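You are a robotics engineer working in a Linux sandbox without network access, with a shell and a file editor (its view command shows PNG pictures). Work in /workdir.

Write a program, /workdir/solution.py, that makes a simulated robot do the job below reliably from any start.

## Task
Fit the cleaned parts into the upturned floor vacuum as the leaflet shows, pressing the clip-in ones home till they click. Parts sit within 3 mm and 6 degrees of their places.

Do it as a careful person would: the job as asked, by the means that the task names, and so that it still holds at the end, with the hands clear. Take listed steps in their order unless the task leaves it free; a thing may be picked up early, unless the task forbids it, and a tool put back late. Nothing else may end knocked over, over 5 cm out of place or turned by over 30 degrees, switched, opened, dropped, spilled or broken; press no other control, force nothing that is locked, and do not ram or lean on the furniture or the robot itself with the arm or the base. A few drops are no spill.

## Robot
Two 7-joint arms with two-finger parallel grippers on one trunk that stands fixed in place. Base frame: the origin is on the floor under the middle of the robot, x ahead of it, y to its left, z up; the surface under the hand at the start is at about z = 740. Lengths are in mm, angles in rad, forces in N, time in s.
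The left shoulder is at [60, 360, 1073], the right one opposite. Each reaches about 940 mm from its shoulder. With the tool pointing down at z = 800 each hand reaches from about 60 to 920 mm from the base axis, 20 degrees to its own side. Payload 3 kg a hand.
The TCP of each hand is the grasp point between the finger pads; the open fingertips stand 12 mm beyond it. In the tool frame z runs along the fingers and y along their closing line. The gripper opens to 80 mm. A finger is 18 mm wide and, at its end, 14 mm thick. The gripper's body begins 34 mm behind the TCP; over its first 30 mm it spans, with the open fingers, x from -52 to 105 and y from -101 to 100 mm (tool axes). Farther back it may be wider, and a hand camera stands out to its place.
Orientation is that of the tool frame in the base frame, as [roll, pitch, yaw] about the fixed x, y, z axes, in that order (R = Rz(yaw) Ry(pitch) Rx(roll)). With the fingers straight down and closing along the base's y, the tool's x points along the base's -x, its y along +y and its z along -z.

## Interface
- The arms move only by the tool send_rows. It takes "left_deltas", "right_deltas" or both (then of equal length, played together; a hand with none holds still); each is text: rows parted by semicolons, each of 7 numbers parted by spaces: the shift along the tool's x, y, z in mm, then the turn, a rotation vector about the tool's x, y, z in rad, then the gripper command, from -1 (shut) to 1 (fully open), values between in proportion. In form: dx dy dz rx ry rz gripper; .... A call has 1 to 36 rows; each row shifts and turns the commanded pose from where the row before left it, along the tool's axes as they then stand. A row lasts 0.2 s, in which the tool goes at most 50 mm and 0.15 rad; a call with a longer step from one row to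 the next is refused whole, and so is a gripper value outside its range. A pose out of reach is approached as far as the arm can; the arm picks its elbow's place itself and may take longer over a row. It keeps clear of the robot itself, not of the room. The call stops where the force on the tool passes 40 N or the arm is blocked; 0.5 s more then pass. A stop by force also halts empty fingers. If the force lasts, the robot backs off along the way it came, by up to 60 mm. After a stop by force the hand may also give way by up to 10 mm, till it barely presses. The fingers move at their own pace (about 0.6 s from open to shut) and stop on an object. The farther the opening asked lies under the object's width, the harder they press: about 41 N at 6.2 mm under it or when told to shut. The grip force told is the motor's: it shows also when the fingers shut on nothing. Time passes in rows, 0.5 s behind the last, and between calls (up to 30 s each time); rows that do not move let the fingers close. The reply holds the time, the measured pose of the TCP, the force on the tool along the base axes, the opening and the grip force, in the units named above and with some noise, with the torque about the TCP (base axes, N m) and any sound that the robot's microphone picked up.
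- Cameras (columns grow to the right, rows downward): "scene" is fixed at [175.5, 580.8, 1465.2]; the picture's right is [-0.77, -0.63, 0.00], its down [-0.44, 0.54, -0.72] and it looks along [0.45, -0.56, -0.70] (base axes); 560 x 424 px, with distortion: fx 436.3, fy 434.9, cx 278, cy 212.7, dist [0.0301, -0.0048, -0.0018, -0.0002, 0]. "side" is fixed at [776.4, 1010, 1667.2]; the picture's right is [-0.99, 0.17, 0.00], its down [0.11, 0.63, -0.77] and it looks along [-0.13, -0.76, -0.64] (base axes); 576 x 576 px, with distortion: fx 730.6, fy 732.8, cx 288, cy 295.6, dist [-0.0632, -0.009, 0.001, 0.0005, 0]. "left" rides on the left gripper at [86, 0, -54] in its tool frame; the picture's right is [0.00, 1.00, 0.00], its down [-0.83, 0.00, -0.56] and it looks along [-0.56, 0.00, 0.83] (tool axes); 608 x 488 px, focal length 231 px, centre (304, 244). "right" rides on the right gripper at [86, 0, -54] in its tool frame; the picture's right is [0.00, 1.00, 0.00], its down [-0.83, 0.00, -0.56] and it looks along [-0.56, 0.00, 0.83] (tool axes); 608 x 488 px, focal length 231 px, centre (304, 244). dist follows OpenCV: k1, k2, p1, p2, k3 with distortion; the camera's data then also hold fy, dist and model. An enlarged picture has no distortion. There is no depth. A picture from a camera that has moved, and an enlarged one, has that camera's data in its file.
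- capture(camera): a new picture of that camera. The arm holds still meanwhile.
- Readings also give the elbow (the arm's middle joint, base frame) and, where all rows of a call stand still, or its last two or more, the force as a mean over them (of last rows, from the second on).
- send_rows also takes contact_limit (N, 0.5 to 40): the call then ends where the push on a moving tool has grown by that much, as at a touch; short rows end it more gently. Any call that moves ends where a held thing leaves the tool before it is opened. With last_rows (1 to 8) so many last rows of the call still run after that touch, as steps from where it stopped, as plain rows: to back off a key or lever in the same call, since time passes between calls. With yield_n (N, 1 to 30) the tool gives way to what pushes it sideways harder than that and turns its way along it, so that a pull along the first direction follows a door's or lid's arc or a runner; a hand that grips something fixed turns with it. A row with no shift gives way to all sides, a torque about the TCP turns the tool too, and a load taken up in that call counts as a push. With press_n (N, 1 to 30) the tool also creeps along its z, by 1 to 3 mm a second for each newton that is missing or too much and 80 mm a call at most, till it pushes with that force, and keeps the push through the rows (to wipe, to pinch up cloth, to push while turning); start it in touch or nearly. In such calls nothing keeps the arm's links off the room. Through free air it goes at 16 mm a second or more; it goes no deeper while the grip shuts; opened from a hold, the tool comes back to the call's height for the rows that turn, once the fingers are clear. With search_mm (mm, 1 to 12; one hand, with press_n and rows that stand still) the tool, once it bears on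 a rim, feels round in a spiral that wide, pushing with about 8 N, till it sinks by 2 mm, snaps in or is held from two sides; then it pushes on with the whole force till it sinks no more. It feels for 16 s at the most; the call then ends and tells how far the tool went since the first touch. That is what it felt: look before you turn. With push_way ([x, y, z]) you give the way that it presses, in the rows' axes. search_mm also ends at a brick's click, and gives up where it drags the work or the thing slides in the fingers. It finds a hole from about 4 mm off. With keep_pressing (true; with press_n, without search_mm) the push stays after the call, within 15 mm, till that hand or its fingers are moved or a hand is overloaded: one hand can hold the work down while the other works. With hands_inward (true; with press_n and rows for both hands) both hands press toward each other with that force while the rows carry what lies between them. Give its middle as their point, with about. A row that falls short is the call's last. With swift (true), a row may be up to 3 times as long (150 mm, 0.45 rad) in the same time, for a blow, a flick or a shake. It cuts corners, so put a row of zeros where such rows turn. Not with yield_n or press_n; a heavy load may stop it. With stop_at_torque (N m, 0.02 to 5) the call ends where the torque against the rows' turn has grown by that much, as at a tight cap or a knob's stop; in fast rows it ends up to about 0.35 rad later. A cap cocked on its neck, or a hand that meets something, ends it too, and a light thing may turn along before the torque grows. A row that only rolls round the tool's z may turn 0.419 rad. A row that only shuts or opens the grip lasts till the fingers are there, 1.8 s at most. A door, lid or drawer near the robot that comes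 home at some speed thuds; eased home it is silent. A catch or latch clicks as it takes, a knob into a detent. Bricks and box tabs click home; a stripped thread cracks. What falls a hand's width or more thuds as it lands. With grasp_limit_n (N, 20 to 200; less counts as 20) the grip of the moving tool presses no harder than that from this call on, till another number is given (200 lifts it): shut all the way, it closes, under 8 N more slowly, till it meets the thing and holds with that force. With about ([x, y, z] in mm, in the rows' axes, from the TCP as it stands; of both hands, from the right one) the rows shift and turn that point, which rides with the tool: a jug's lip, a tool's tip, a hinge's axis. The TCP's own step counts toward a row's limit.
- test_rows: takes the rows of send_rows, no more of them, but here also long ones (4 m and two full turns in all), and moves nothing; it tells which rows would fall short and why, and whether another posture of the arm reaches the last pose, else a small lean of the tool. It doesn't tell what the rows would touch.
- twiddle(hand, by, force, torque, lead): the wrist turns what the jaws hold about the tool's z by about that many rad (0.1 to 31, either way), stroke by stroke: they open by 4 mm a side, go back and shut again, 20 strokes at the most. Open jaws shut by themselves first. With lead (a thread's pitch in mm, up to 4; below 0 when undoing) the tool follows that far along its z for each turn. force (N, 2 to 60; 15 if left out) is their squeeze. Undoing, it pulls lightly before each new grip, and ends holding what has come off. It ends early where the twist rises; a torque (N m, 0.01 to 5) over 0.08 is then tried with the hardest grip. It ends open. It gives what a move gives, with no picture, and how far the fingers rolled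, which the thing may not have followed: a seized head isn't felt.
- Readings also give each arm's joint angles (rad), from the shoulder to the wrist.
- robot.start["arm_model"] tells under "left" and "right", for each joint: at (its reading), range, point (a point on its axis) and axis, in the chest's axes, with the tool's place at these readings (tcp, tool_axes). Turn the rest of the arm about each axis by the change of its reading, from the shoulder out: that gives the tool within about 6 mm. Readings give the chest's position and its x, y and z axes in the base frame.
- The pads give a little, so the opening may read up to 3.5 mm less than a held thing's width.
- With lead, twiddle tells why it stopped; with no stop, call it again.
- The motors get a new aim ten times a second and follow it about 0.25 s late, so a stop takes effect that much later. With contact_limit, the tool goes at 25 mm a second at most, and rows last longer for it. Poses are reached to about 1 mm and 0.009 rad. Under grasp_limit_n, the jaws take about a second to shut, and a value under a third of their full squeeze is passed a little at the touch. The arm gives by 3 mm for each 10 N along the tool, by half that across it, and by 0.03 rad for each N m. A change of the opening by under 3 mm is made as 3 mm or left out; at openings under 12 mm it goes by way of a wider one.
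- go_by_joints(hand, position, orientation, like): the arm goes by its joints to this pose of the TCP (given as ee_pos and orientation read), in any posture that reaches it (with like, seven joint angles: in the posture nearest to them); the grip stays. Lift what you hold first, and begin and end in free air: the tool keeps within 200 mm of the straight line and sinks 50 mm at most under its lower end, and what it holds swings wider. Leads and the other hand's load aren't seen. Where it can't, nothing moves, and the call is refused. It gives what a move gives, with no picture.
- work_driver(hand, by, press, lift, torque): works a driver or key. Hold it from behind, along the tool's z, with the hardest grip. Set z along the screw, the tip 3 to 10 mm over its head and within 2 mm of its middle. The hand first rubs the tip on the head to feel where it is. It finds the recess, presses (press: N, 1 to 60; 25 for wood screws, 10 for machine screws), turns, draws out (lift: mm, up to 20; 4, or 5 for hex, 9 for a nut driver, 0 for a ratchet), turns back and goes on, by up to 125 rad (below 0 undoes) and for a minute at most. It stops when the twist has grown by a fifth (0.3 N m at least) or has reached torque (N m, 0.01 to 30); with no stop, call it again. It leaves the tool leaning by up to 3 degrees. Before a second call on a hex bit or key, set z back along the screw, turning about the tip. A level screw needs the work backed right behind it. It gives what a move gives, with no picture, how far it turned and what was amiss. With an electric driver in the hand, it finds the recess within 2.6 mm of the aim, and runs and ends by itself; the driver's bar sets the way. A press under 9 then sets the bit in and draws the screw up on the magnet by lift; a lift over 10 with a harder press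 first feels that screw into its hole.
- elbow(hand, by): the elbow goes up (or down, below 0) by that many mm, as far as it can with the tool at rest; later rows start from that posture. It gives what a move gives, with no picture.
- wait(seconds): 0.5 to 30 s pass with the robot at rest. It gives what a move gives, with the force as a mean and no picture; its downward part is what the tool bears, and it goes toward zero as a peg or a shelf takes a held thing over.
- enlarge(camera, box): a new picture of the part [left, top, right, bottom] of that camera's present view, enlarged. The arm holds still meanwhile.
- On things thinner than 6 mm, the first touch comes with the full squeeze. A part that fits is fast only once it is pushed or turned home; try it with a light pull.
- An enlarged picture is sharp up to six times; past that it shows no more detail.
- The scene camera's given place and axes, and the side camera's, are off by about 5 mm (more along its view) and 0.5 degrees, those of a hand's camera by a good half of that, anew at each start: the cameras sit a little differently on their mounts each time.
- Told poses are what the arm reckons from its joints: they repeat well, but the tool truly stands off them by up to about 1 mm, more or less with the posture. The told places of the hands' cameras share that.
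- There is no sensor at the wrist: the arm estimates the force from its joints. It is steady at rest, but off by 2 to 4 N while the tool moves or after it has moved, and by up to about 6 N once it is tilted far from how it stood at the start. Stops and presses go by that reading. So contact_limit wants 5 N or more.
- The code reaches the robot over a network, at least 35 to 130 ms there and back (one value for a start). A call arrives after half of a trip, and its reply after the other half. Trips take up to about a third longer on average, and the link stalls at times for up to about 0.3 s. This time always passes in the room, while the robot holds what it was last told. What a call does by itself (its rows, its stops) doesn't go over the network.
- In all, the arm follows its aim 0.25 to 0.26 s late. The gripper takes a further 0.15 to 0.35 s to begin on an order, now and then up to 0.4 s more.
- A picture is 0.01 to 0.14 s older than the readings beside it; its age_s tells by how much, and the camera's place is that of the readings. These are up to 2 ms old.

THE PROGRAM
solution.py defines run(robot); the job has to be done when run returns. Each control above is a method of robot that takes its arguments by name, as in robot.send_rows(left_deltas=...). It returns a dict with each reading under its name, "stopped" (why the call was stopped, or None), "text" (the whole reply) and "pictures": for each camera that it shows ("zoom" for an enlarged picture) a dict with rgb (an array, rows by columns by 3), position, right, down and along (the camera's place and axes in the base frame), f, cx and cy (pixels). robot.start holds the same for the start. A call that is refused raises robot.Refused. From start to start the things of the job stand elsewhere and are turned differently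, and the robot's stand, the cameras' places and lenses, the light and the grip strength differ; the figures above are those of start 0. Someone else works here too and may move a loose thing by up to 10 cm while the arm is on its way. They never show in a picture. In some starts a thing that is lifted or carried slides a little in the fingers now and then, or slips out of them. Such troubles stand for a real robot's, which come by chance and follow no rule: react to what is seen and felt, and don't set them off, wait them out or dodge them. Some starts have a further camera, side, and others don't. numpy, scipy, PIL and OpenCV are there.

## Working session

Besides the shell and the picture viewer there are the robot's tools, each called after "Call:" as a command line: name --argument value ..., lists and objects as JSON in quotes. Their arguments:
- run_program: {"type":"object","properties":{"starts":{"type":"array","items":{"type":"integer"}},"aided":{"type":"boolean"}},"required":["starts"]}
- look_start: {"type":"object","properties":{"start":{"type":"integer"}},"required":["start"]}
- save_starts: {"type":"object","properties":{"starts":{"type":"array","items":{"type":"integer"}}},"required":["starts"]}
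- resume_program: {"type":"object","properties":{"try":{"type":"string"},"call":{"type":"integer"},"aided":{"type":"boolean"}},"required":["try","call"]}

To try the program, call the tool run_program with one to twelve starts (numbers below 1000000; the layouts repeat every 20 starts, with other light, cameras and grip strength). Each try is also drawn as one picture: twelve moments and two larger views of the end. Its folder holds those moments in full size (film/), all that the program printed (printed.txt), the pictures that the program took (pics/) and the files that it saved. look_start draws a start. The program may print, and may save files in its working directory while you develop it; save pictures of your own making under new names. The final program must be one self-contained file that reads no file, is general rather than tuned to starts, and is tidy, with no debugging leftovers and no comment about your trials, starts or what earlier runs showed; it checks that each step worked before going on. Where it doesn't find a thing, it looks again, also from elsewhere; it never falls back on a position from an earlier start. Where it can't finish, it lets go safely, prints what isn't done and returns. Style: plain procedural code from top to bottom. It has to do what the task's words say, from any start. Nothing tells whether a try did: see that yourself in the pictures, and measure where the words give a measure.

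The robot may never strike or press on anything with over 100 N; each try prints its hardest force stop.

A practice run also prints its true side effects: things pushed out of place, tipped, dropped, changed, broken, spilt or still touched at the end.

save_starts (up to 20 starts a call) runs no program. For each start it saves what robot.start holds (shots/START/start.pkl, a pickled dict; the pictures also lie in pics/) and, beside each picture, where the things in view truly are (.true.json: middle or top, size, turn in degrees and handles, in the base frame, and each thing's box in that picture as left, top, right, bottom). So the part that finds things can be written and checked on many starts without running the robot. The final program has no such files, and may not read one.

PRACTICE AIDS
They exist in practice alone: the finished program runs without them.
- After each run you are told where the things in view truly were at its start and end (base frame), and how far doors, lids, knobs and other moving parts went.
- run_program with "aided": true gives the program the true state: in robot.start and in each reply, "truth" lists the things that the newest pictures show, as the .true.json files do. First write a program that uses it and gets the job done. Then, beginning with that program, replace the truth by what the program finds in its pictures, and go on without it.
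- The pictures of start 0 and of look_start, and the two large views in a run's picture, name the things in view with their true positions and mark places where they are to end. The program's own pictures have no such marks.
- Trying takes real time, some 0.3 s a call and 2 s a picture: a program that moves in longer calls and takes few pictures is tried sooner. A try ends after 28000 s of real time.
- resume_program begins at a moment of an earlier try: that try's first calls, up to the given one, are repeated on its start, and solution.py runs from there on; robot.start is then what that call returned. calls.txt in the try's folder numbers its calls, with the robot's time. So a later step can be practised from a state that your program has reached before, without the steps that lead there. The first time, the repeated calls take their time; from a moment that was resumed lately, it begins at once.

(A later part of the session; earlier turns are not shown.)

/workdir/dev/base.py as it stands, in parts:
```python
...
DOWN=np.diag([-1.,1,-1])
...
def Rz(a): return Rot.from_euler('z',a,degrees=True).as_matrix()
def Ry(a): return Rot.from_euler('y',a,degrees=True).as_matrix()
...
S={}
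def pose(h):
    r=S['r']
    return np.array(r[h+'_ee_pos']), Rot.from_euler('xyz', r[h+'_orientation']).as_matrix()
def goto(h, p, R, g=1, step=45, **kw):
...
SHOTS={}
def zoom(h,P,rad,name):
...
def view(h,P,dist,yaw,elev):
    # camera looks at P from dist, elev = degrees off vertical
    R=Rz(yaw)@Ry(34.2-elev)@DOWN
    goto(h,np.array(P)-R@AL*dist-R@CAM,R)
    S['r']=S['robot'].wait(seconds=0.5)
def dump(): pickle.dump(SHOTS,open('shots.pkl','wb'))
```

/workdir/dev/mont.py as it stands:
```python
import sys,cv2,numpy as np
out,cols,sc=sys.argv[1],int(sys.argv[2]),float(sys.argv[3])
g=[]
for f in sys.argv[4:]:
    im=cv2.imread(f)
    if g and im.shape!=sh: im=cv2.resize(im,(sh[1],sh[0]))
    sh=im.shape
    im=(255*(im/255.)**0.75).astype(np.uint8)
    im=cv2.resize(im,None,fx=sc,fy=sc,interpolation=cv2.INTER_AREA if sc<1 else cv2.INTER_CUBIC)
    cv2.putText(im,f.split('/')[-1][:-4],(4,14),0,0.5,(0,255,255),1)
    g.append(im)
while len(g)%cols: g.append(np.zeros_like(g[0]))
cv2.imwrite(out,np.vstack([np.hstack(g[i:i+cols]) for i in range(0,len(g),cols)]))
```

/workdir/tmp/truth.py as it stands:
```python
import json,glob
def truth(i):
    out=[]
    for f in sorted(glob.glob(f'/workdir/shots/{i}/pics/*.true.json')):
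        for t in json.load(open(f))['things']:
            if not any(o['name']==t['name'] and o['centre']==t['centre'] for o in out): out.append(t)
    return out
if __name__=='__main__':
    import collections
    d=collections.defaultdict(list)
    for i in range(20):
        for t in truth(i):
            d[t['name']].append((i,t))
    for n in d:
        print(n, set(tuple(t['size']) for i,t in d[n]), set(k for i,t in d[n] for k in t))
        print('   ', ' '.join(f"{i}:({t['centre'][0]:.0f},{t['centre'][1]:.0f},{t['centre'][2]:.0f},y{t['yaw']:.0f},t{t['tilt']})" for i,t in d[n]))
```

View /workdir/tmp/a.png

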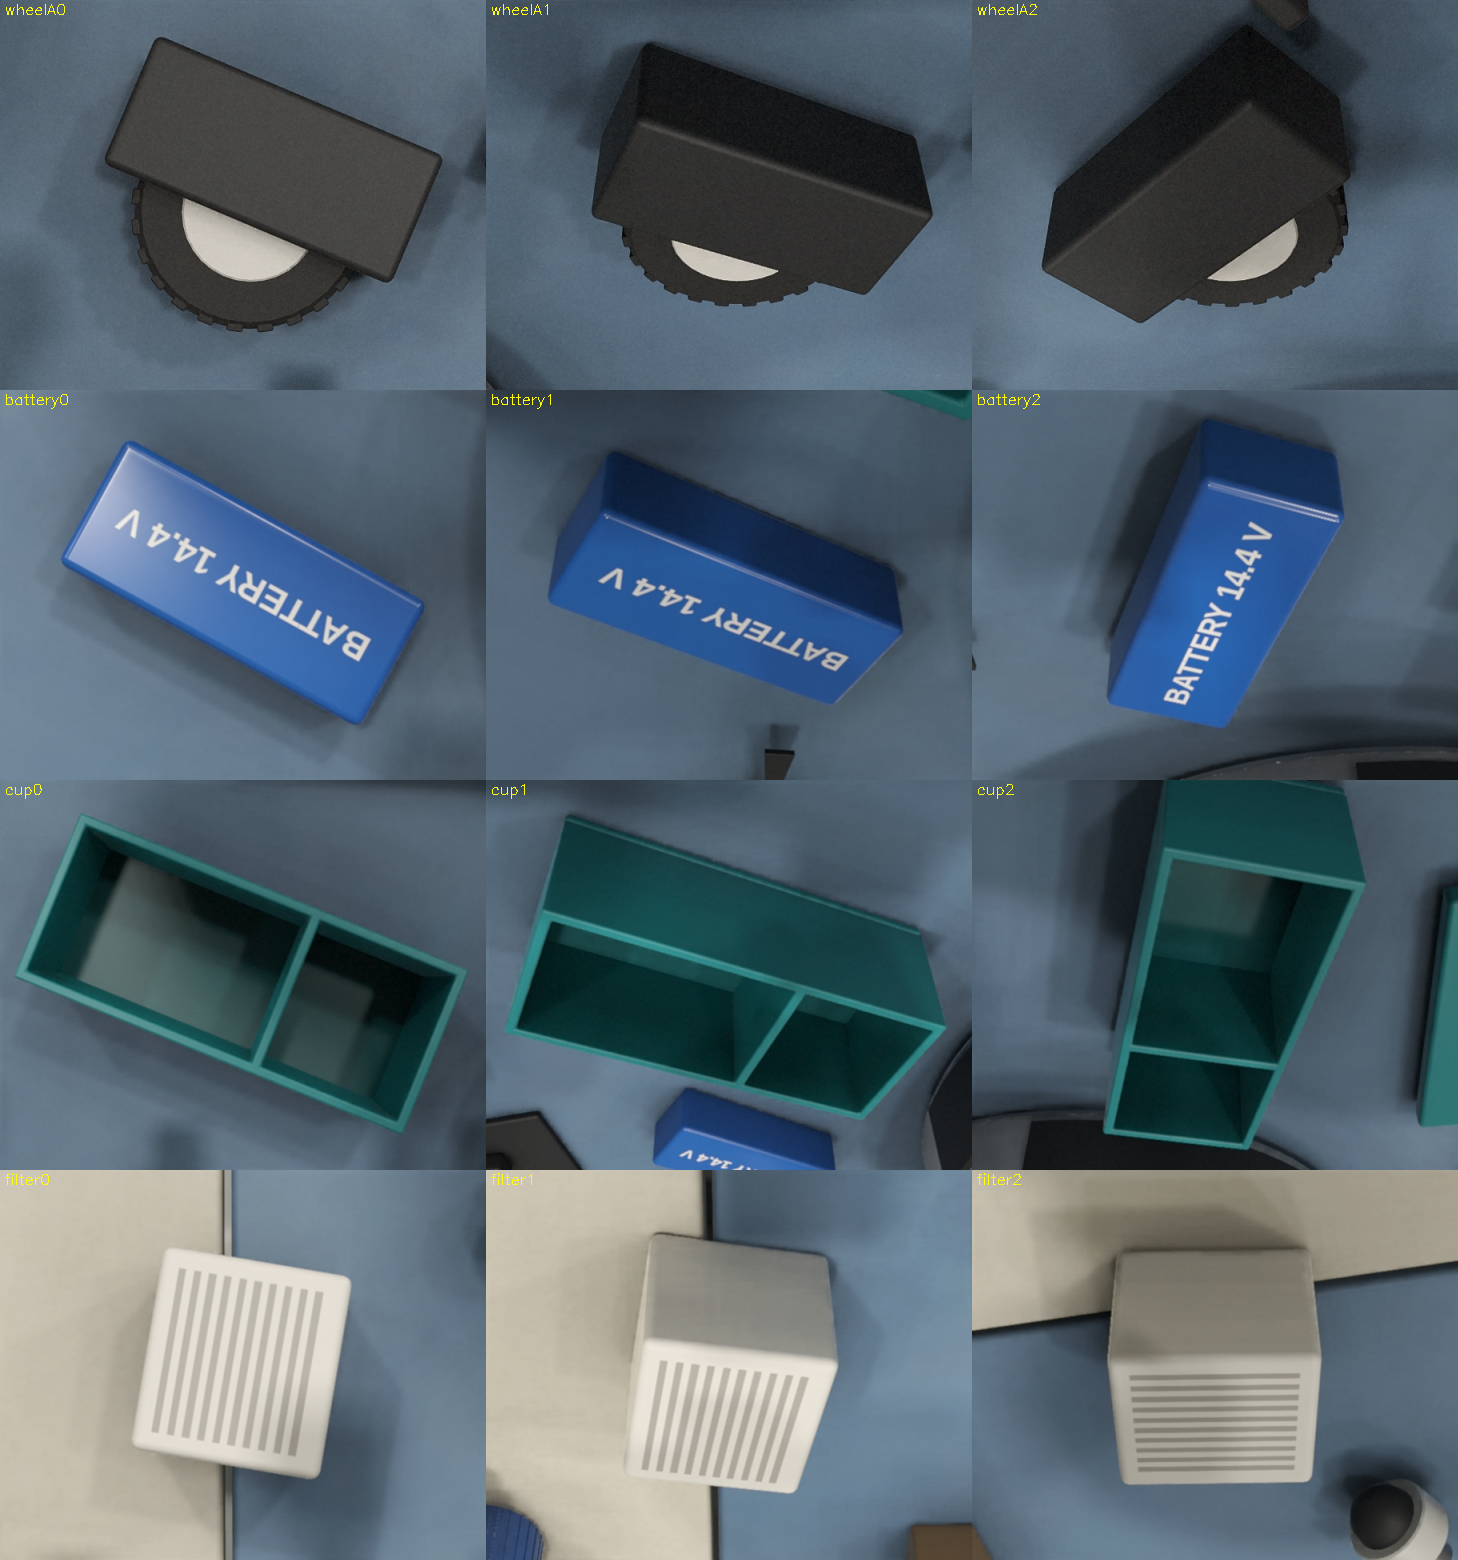

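View /workdir/tmp/b.png

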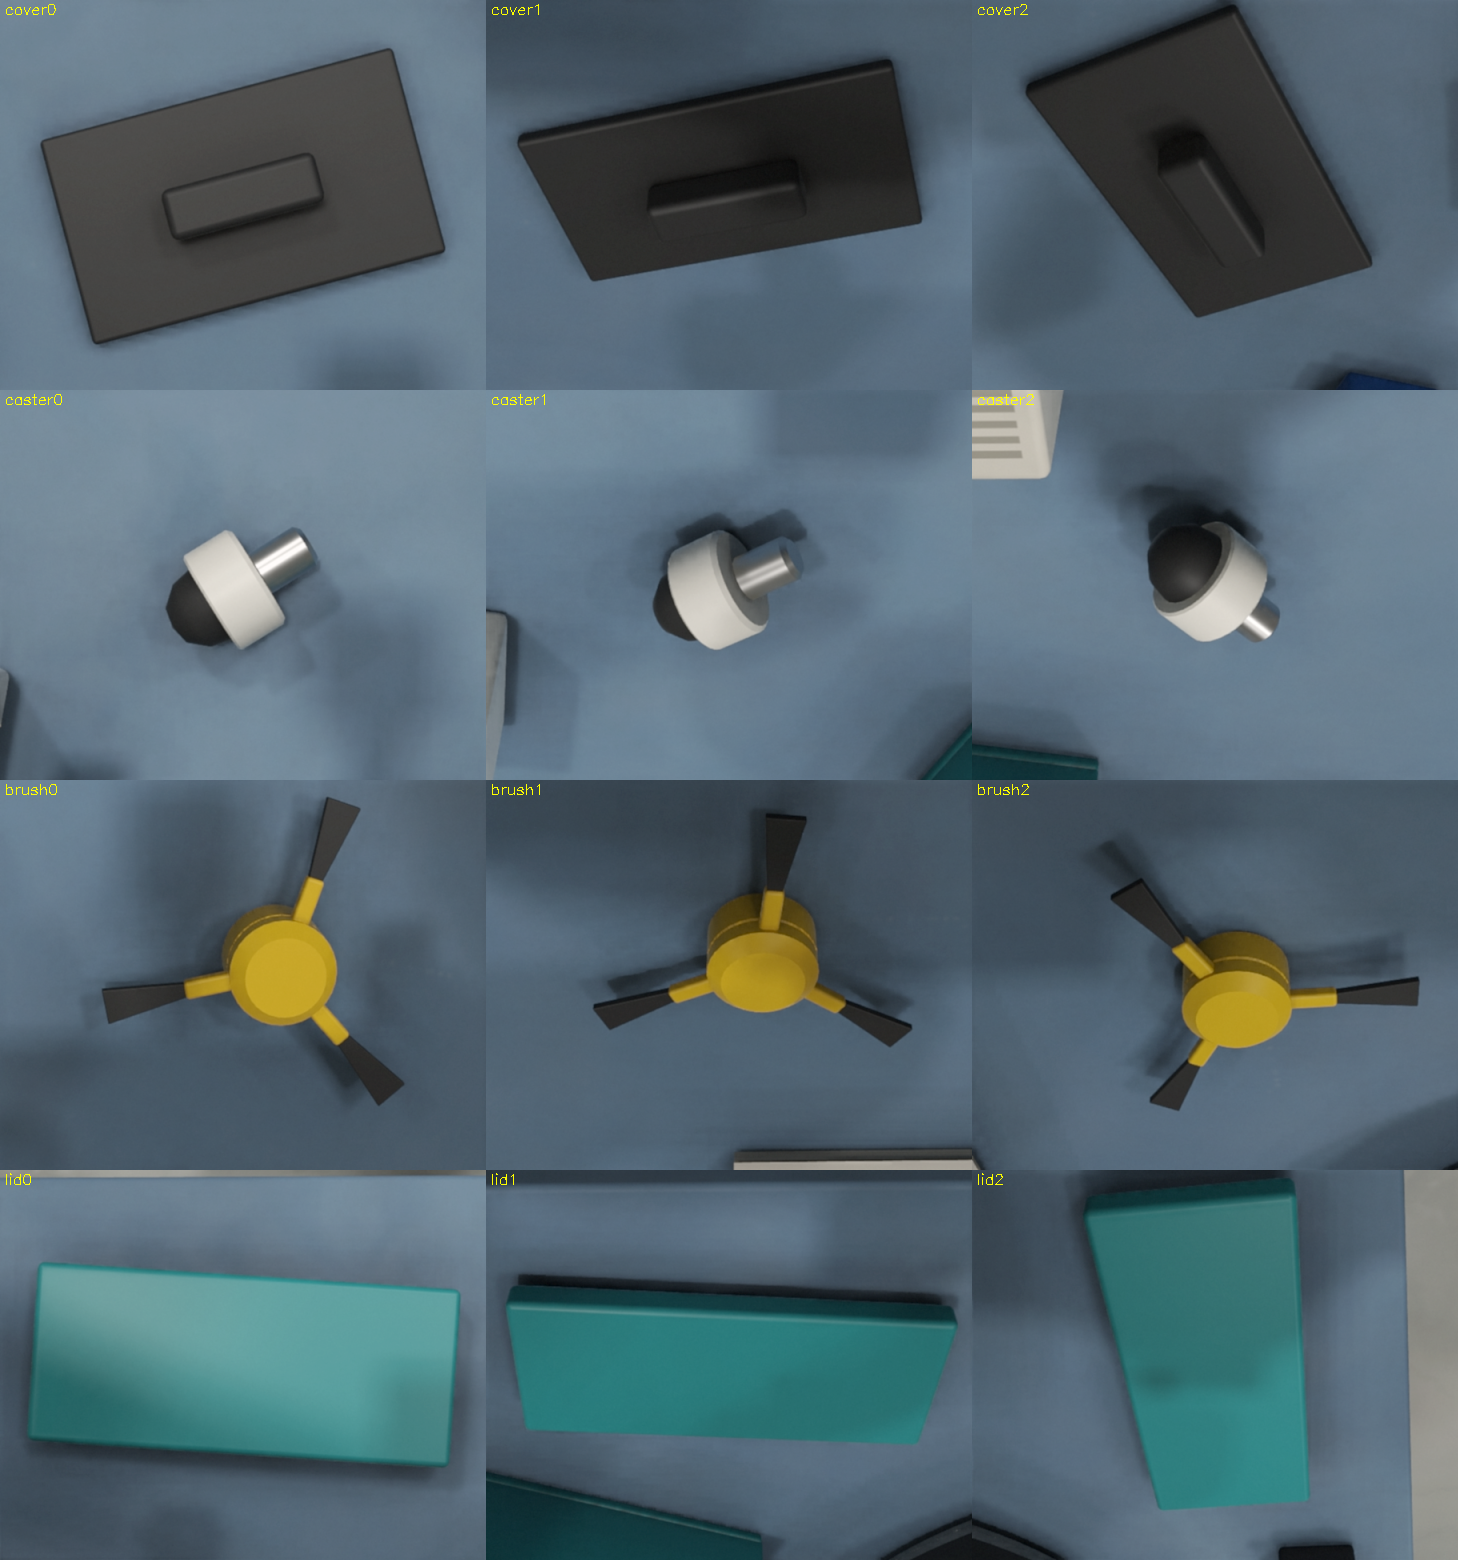

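```bash
cd /workdir; python3 - <<'E'
import cv2,numpy as np,pickle
g=[]
for i in range(6,18):
    im=pickle.load(open(f'shots/{i}/start.pkl','rb'))['pictures']['left']['rgb'][:,:,::-1].copy()
    im=cv2.resize(im[:400],None,fx=.66,fy=.66,interpolation=cv2.INTER_AREA); cv2.putText(im,str(i),(4,14),0,.5,(0,255,255)); g.append(im)
cv2.imwrite('tmp/a.png',np.vstack([np.hstack(g[i:i+4]) for i in range(0,12,4)]))
E
cat > dev/s2.py <<'E'
def run(robot):
    S['robot']=robot; S['r']=robot.start
    goto('right',[480,-180,1000],DOWN)
    goto('left',[480,380,1100],DOWN)
    goto('left',[480,260,1100],Rz(-90)@DOWN)
    P=np.array([480,-180,1050.])
    def v(name,P,dist,yaw,elev,rad):
        view('left',P,dist,yaw,elev); zoom('left',P,rad,name); SHOTS[name]['other']=pose('right')
    v('g0',P,440,-90,88,130)
    zoom('left',P-[0,0,40],50,'g0z')
    goto('right',[480,-180,1000],Rz(90)@DOWN)
    v('g1',P,440,-90,88,130)
    zoom('left',P-[0,0,40],60,'g1z')
    goto('right',[480,-180,1000],Rz(90)@DOWN,g=-1)
    S['r']=robot.wait(seconds=1)
    zoom('left',P-[0,0,40],60,'g2z')
    goto('right',[480,-180,1000],Rz(90)@Ry(-70)@DOWN,g=1)
    S['r']=robot.wait(seconds=1)
    v('g3',[480,-180,1000],440,-90,70,140)
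    dump()
E
cat dev/base.py dev/s2.py > solution.py
```

```text
(no output)
```

Call:
run_program --starts '[0]' --aided true

```text
start 0: the program ran to its end; ended at 27 s after 20 calls; force stops 0; side effects: none; picture: runs/006_start0/film.png
truly, at the start (base frame, mm): floor vacuum chassis middle [650.0, -17.0, 773.0], turned -88.0 degrees; bristle roller middle [520.0, 329.0, 754.0], turned -116.0 degrees; rubber roller middle [448.0, -6.0, 754.0], turned -97.0 degrees; battery pack middle [667.0, -227.0, 750.0], turned -119.0 degrees; dust cup middle [553.0, -234.0, 762.0], turned 68.0 degrees; pleated filter middle [499.0, -426.0, 757.0], turned 80.0 degrees; brush guard middle [680.0, 235.0, 746.0], turned -80.0 degrees; wheel unit middle [511.0, 195.0, 755.0], turned -24.0 degrees; wheel unit middle [795.0, 328.0, 755.0], turned -30.0 degrees; battery cover middle [687.0, -348.0, 747.0], turned -75.0 degrees; ball caster middle [462.0, -351.0, 752.0], turned -58.0 degrees; corner brush middle [770.0, -225.0, 748.0], turned -66.0 degrees; corner brush middle [834.0, -359.0, 748.0], turned -94.0 degrees; dust cup lid middle [459.0, -182.0, 746.0], turned -94.0 degrees; caster stand middle [599.0, -355.0, 749.0], turned -90.0 degrees; trigger head middle [577.0, -495.0, 772.0], turned 0.0 degrees
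truly, at the end (base frame, mm): floor vacuum chassis middle [650.0, -17.0, 773.0], turned -88.0 degrees; bristle roller middle [520.0, 329.0, 754.0], turned -116.0 degrees; rubber roller middle [448.0, -6.0, 754.0], turned -97.0 degrees; battery pack middle [667.0, -227.0, 750.0], turned -119.0 degrees; dust cup middle [553.0, -234.0, 762.0], turned 68.0 degrees; pleated filter middle [499.0, -426.0, 757.0], turned 80.0 degrees; brush guard middle [680.0, 235.0, 746.0], turned -80.0 degrees; wheel unit middle [511.0, 195.0, 755.0], turned -24.0 degrees; wheel unit middle [795.0, 328.0, 755.0], turned -30.0 degrees; battery cover middle [687.0, -348.0, 747.0], turned -75.0 degrees; ball caster middle [462.0, -351.0, 752.0], turned -58.0 degrees; corner brush middle [770.0, -225.0, 748.0], turned -66.0 degrees; corner brush middle [834.0, -359.0, 748.0], turned -94.0 degrees; dust cup lid middle [459.0, -182.0, 746.0], turned -94.0 degrees; caster stand middle [599.0, -355.0, 749.0], turned -90.0 degrees; trigger head middle [577.0, -495.0, 772.0], turned 0.0 degrees
```

View /workdir/tmp/a.png

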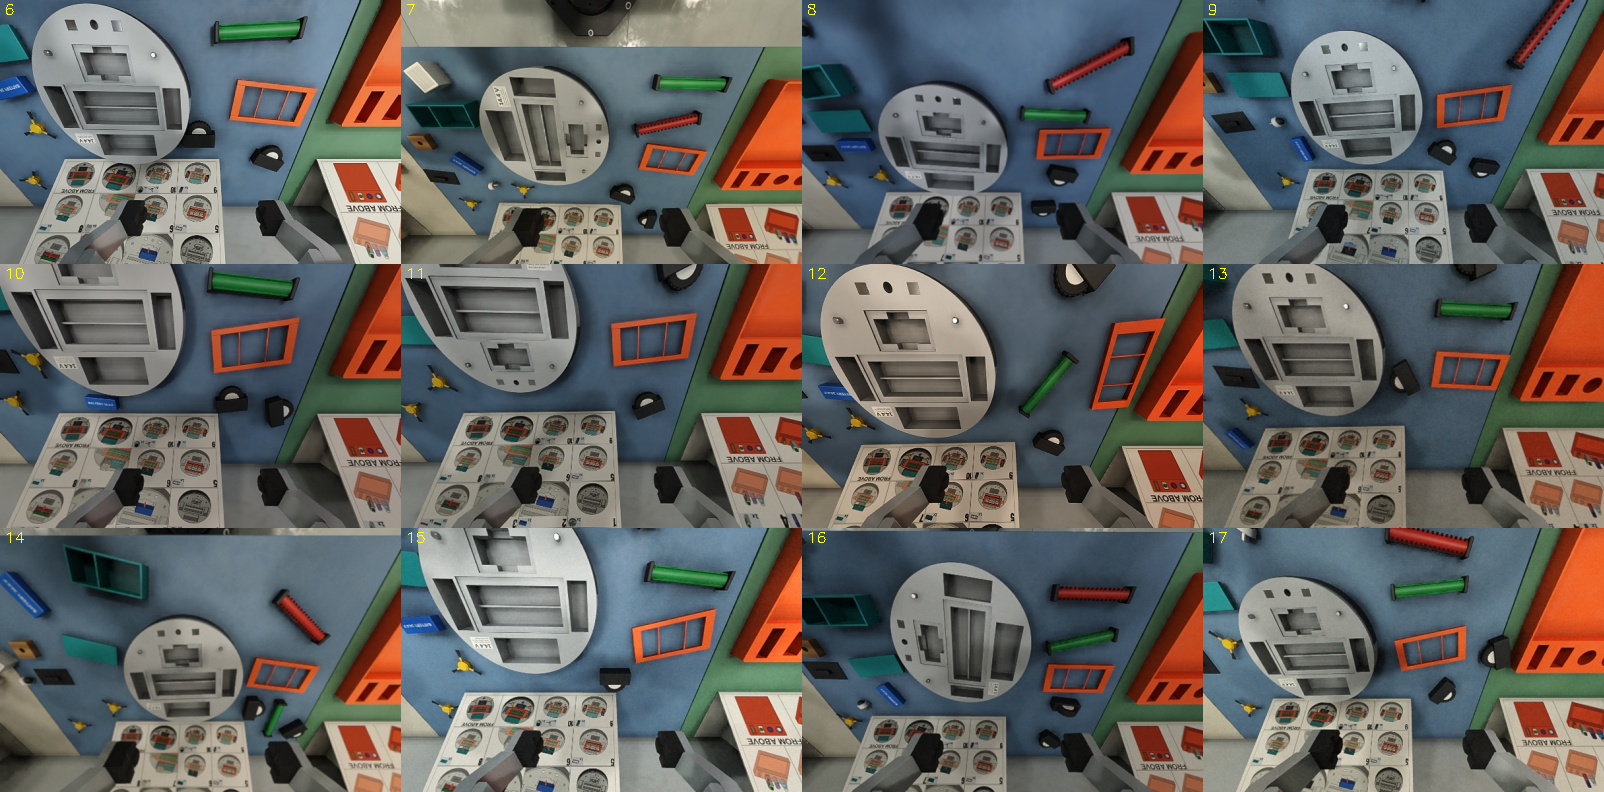

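```bash
cd /workdir; R=runs/006_start0; python3 dev/mont.py tmp/a.png 3 0.9 $R/g0.png $R/g1.png $R/g3.png $R/g0z.png $R/g1z.png $R/g2z.png
```

```text
(no output)
```

View /workdir/tmp/a.png

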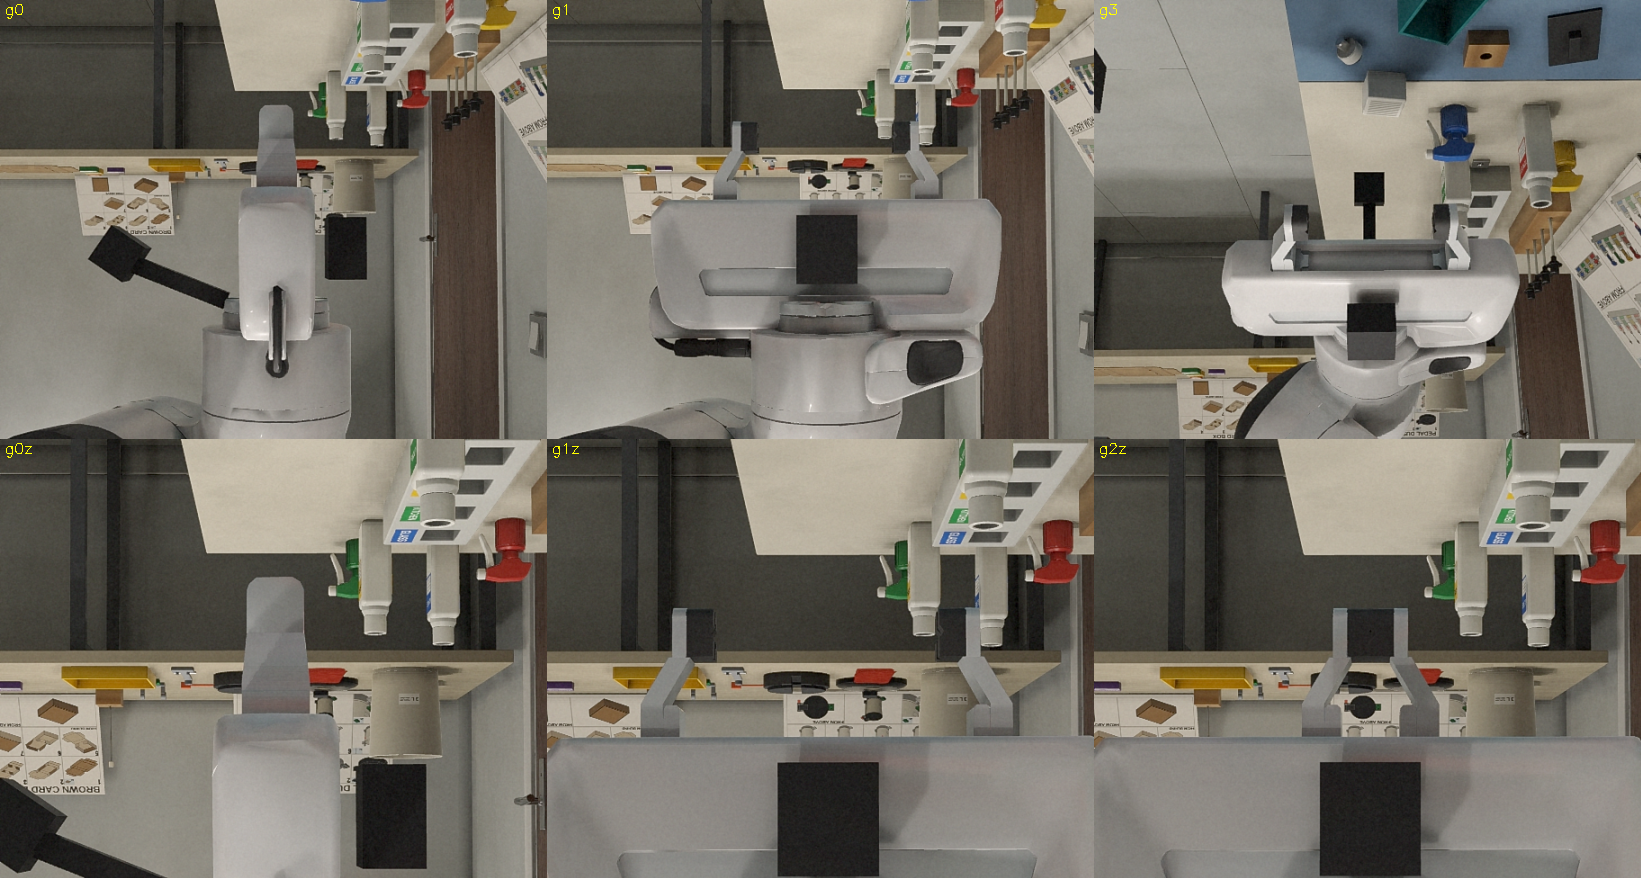

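```bash
cd /workdir; cat > dev/rect.py <<'E'
import numpy as np,cv2,pickle
from scipy.spatial.transform import Rotation as Rot
def proj(c,P):
    d=np.array(P,float)-c['position']
    z=d@c['along']
    return np.stack([c['cx']+c['f']*(d@c['right'])/z, c['cy']+c['f']*(d@c['down'])/z],-1)
def rect(pic,O,ex,ey,xr,yr,s,grid=10):
    xs=np.arange(xr[0],xr[1],1/s); ys=np.arange(yr[1],yr[0],-1/s)
    P=np.array(O)+xs[None,:,None]*np.array(ex)+ys[:,None,None]*np.array(ey)
    u=proj(pic,P).astype(np.float32)-0.5
    im=cv2.remap(pic['rgb'][:,:,::-1],u[...,0],u[...,1],cv2.INTER_CUBIC)
    im=(255*(im/255.)**0.7).astype(np.uint8)
    ov=im.copy()
    if grid:
      for x in range(int(np.ceil(xr[0]/grid))*grid,int(xr[1]),grid):
        c=int(round((x-xr[0])*s)); cv2.line(ov,(c,0),(c,len(ys)),(0,255,255),1)
        if x%(2*grid)==0: cv2.putText(im,str(x),(c+2,12),0,.4,(0,0,255));cv2.putText(ov,str(x),(c+2,12),0,.4,(0,0,255))
      for y in range(int(np.ceil(yr[0]/grid))*grid,int(yr[1]),grid):
        c=int(round((yr[1]-y)*s)); cv2.line(ov,(0,c),(len(xs),c),(0,255,255),1)
        if y%(2*grid)==0: cv2.putText(im,str(y),(2,c-2),0,.4,(0,0,255));cv2.putText(ov,str(y),(2,c-2),0,.4,(0,0,255))
    return cv2.addWeighted(im,.75,ov,.25,0)
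E
python3 - <<'E'
import sys; sys.path.insert(0,'dev')
from rect import *
S=pickle.load(open('runs/006_start0/shots.pkl','rb'))
p,R=S['g0']['other']
a=rect(S['g0'],p,R[:,0],R[:,2],(-70,120),(-150,20),4)
p,R=S['g1']['other']
b=rect(S['g1'],p,R[:,1],R[:,2],(-115,115),(-150,20),4)
cv2.imwrite('tmp/a.png',np.hstack([a,b]))
S=pickle.load(open('runs/005_start0/shots.pkl','rb'))
a=np.radians(-88); ex=np.array([np.cos(a),np.sin(a),0]); ey=np.array([-np.sin(a),np.cos(a),0])
cv2.imwrite('tmp/b.png',rect(S['ch_top'],[650,-17,798],ex,ey,(-140,140),(-140,140),4))
E
```

```text
(no output)
```

View /workdir/tmp/a.png

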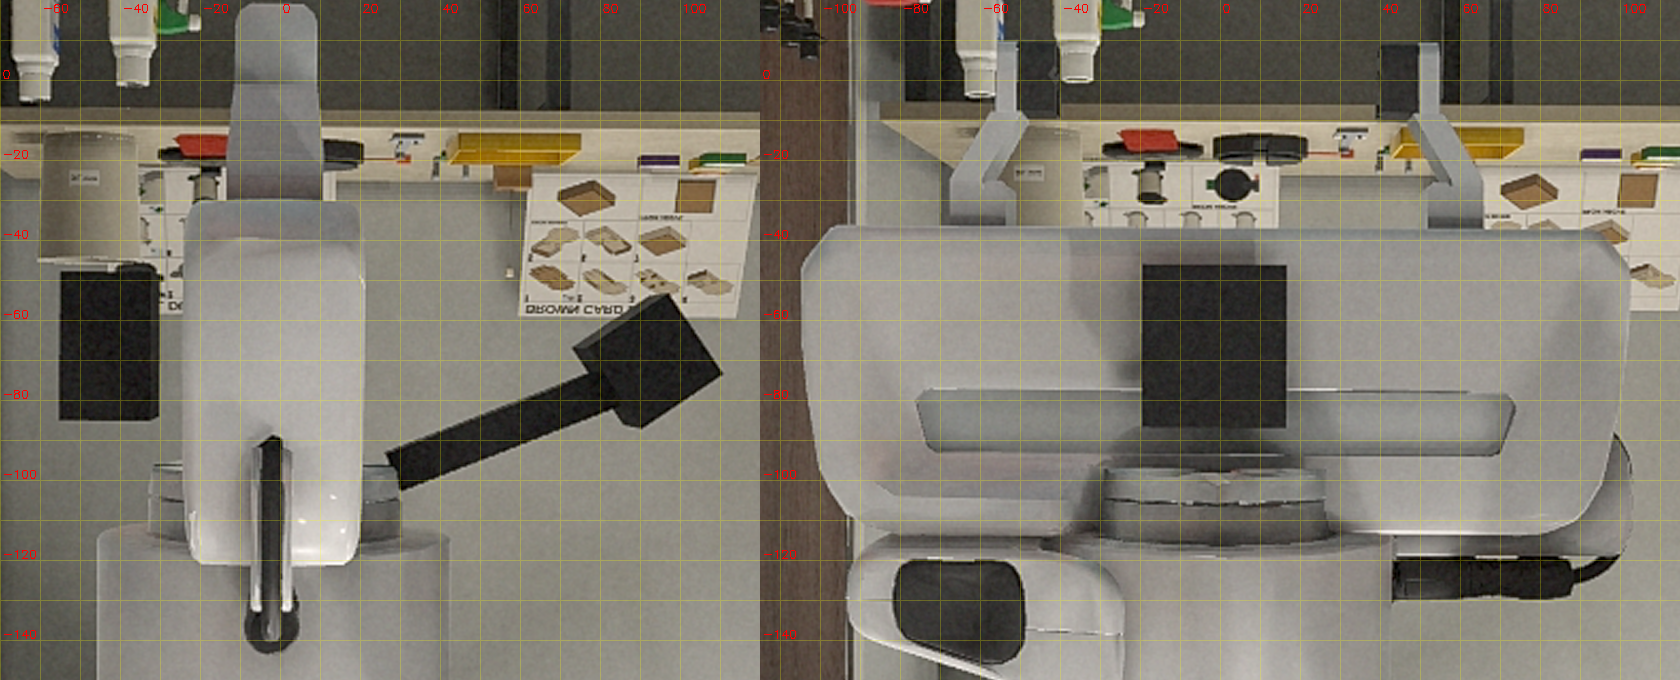

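View /workdir/tmp/b.png

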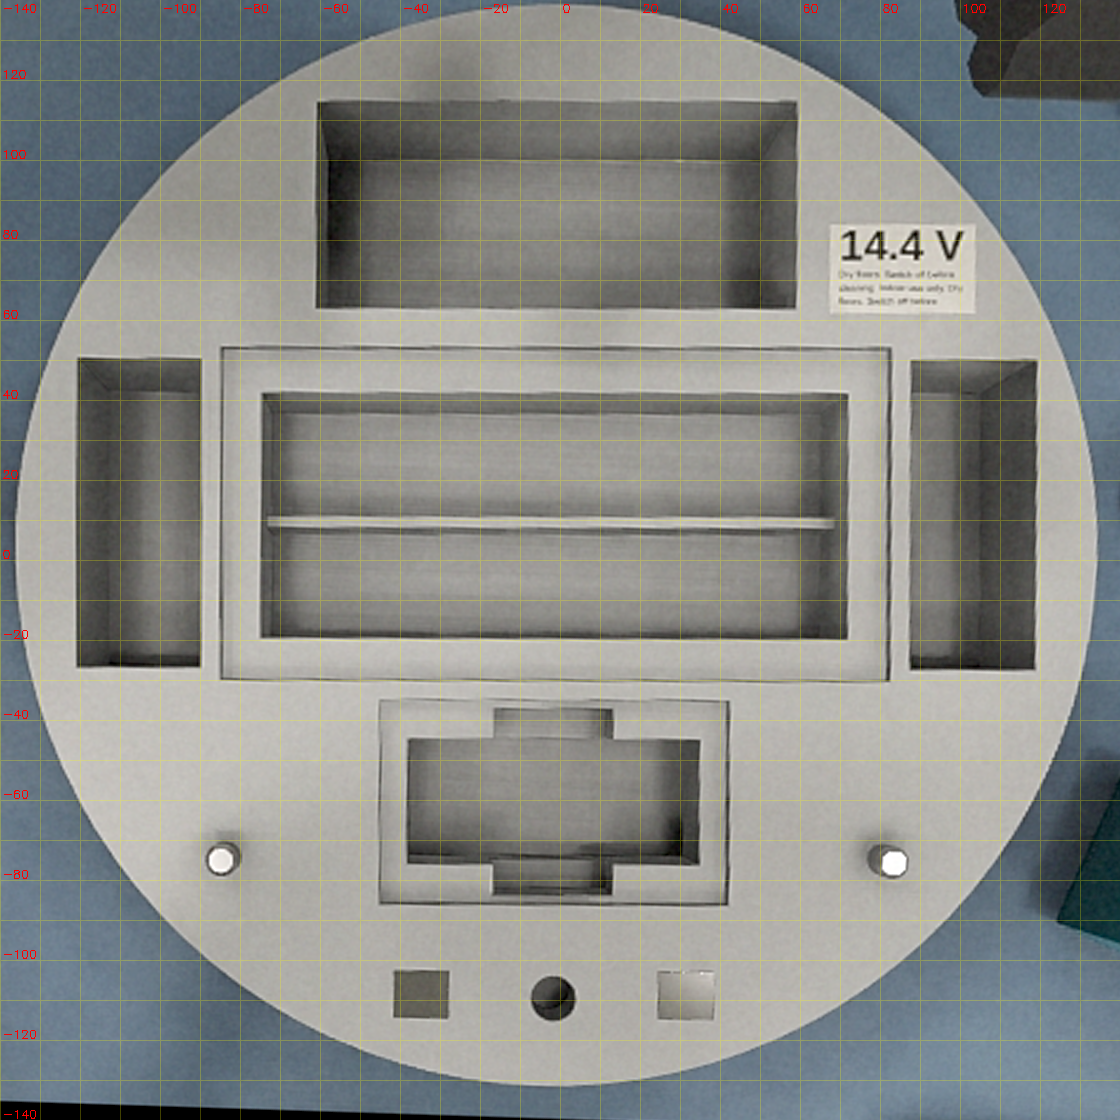

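```bash
cd /workdir
cat > dev/fit0.py <<'E'
import numpy as np,cv2,pickle
from scipy.spatial.transform import Rotation as Rot
from scipy.optimize import least_squares
from scipy.ndimage import gaussian_filter1d
def Rz(a): return Rot.from_euler('z',a,degrees=True).as_matrix()
def cam(pic,d):
    A=np.stack([pic['right'],pic['down'],pic['along']],1)
    U,_,V=np.linalg.svd(A); A=U@V
    return pic['position']+A@d[:3], A@Rot.from_rotvec(np.array(d[3:6])/1000).as_matrix()
def proj(pic,d,P):
    c,A=cam(pic,d); q=(P-c)@A
    return q[:,:2]/q[:,2:]*pic['f']+[pic['cx']-.5,pic['cy']-.5]
def hits(img,u,n,reach,pol):
    s=np.arange(-reach-3,reach+3.01,.5); t=np.stack([-n[:,1],n[:,0]],1)
    pr=0
    for k in (-2,0,2):
        q=(u[:,None]+s[None,:,None]*n[:,None]+k*t[:,None]).astype(np.float32)
        pr=pr+cv2.remap(img,q[...,0],q[...,1],cv2.INTER_LINEAR,borderMode=cv2.BORDER_REPLICATE)/3
    g=gaussian_filter1d(pr,1.5,axis=1,order=1)*2
    g=np.where(pol[:,None]!=0,pol[:,None]*g.mean(2),np.linalg.norm(g,axis=2)/1.73)
    pk=np.zeros_like(g,bool); pk[:,1:-1]=(g[:,1:-1]>=g[:,:-2])&(g[:,1:-1]>g[:,2:])
    sc=np.where(pk&(abs(s)<=reach),g*np.exp(-(s/reach)**2),0)
    i=np.clip(sc.argmax(1),1,len(s)-2); r=np.arange(len(u))
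    a,b,c=g[r,i-1],g[r,i],g[r,i+1]
    off=s[i]+.5*np.clip(.5*(a-c)/np.minimum(a-2*b+c,-1e-6),-1,1)
    ok=(sc.max(1)>1.0)&(u[:,0]>5)&(u[:,0]<602)&(u[:,1]>5)&(u[:,1]<482)
    return off,np.where(ok,b,0)
def rectpts(x0,x1,y0,y1,z,n=14):
    P=[];N=[]
    t=np.linspace(.08,.92,n)
    for (a,b,nn) in [((x0,y0),(x1,y0),(0,-1)),((x0,y1),(x1,y1),(0,1)),((x0,y0),(x0,y1),(-1,0)),((x1,y0),(x1,y1),(1,0))]:
        P.append(np.c_[np.outer(1-t,a)+np.outer(t,b),np.full(n,z)]); N.append(np.tile([*nn,0],(n,1)))
    return np.vstack(P),np.vstack(N)
def circ(x,y,r,z,n,s=1):
    a=np.arange(n)*2*np.pi/n; N=np.c_[np.cos(a),np.sin(a),0*a]
    return N*r+[x,y,z],N*s
def run(pics,D,free,model,reaches,pose,show=None):
    imgs=[p['rgb'].astype(np.float32) for p in pics]
    keys=[k for k in D if k in free]
    def world(E):
        P,N,pol=model(E); R,t=pose(E); return P@R.T+t,N@R.T,pol
    for reach in reaches:
        P,N,pol=world(D); obs=[]
        d=np.array([D[f'c{i}'] for i in range(6)])
        for p,im in zip(pics,imgs):
            c,A=cam(p,d); u=proj(p,d,P); T=np.cross(N,[0,0,1.]); t=proj(p,d,P+T*.1)-u; t/=np.linalg.norm(t,axis=1)[:,None]
            n=np.c_[-t[:,1],t[:,0]]; n*=np.sign(((proj(p,d,P+N*.1)-u)*n).sum(1))[:,None]
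            sc=p['f']/((P-c)@A[:,2]).mean()
            off,w=hits(im,u,n,max(2,reach*sc),pol); obs.append((u+n*off[:,None],n,np.minimum(w/6,1),sc))
        def res(x):
            E=dict(D); E.update(zip(keys,x)); P,_,_=world(E); d=np.array([E[f'c{i}'] for i in range(6)])
            r=[((proj(p,d,P)-q)*n).sum(1)*w/sc for p,(q,n,w,sc) in zip(pics,obs)]
            return np.r_[np.concatenate(r),d[:3]/100,d[3:]/200]
        s=least_squares(res,[D[k] for k in keys],loss='cauchy',f_scale=max(reach/8,.1),x_scale='jac',max_nfev=30)
        D.update(zip(keys,s.x))
    r=abs(s.fun[s.fun!=0]); print('med res',np.median(r).round(3),{k:round(float(D[k]),2) for k in keys})
    if show:
        P,N,pol=world(D); d=np.array([D[f'c{i}'] for i in range(6)]); out=[]
        for p in pics[:4]:
            im=cv2.resize(p['rgb'][:,:,::-1],None,fx=1.3,fy=1.3)
            for u in proj(p,d,P): cv2.circle(im,tuple(np.round(((u+.5)*1.3-.5)*16).astype(int).tolist()),14,(0,0,255),-1,16,4)
            out.append(im)
        cv2.imwrite(show,np.vstack([np.hstack(out[:2]),np.hstack(out[2:4])]))
    return D
E
cat > dev/fit_ch.py <<'E'
import sys; sys.path.insert(0,'dev')
from fit0 import *
S=pickle.load(open('runs/005_start0/shots.pkl','rb'))
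pics=[S[k] for k in ['ch_top','ch_ob0','ch_ob1','ch_ob2','ch_top0','ch_top1','ch_top2','ch_top3']]
D=dict(x=654,y=-16.,z=798.,yaw=-88.,R=135.,wx0=88.5,wx1=119.5,wy0=-30.5,wy1=46.5,cx=60,cy0=59,cy1=111,gx=83.5,gy0=-34,gy1=49,rx=74,ry0=-23.5,ry1=38.5,rz=-4,kx=43.5,ky0=-90,ky1=-39,bx=37,by0=-80.5,by1=-48.5,bz=-4,hy=-113.5,hr=5.5,dz=-15,dy0=4,dy1=7,**{f'c{i}':0. for i in range(6)})
def model(E):
    g=E; L=[circ(0,0,g['R'],0,90,-1),rectpts(g['wx0'],g['wx1'],g['wy0'],g['wy1'],0),rectpts(-g['wx1'],-g['wx0'],g['wy0'],g['wy1'],0),rectpts(-g['cx'],g['cx'],g['cy0'],g['cy1'],0),
     rectpts(-g['gx'],g['gx'],g['gy0'],g['gy1'],0),rectpts(-g['rx'],g['rx'],g['ry0'],g['ry1'],g['rz']),rectpts(-g['kx'],g['kx'],g['ky0'],g['ky1'],0),rectpts(-g['bx'],g['bx'],g['by0'],g['by1'],g['bz']),circ(0,g['hy'],g['hr'],0,16)]
    P,N=rectpts(-60,60,g['dy0'],g['dy1'],g['dz']); L.append((P[:28],-N[:28]))
    P=np.vstack([a for a,b in L]); return P,np.vstack([b for a,b in L]),np.ones(len(P))
pose=lambda E:(Rz(E['yaw']),np.array([E['x'],E['y'],E['z']]))
base=['x','y','z','yaw']+[f'c{i}' for i in range(6)]
run(pics,D,base,model,[8,6,4,3],pose)
run(pics,D,[k for k in D if k!='R'],model,[3,3,2,1.5,1,1],pose,'tmp/a.png')
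E
python3 dev/fit_ch.py
```

```text
med res 0.224 {'x': 650.27, 'y': -16.93, 'z': 797.67, 'yaw': -88.51, 'c0': -3.42, 'c1': -2.6, 'c2': 0.3, 'c3': 2.28, 'c4': 5.69, 'c5': 6.82}
med res 0.058 {'x': 650.14, 'y': -16.89, 'z': 797.39, 'yaw': -88.29, 'wx0': 88.39, 'wx1': 119.81, 'wy0': -30.65, 'wy1': 46.71, 'cx': 59.95, 'cy0': 59.18, 'cy1': 110.95, 'gx': 83.84, 'gy0': -33.9, 'gy1': 49.81, 'rx': 73.98, 'ry0': -22.98, 'ry1': 39.04, 'rz': -3.03, 'kx': 43.87, 'ky0': -89.85, 'ky1': -38.17, 'bx': 36.9, 'by0': -79.97, 'by1': -48.08, 'bz': -2.83, 'hy': -113.08, 'hr': 5.59, 'dz': -14.12, 'dy0': 6.66, 'dy1': 9.39, 'c0': -3.55, 'c1': -1.66, 'c2': 0.25, 'c3': 4.94, 'c4': 6.24, 'c5': 2.62}
```

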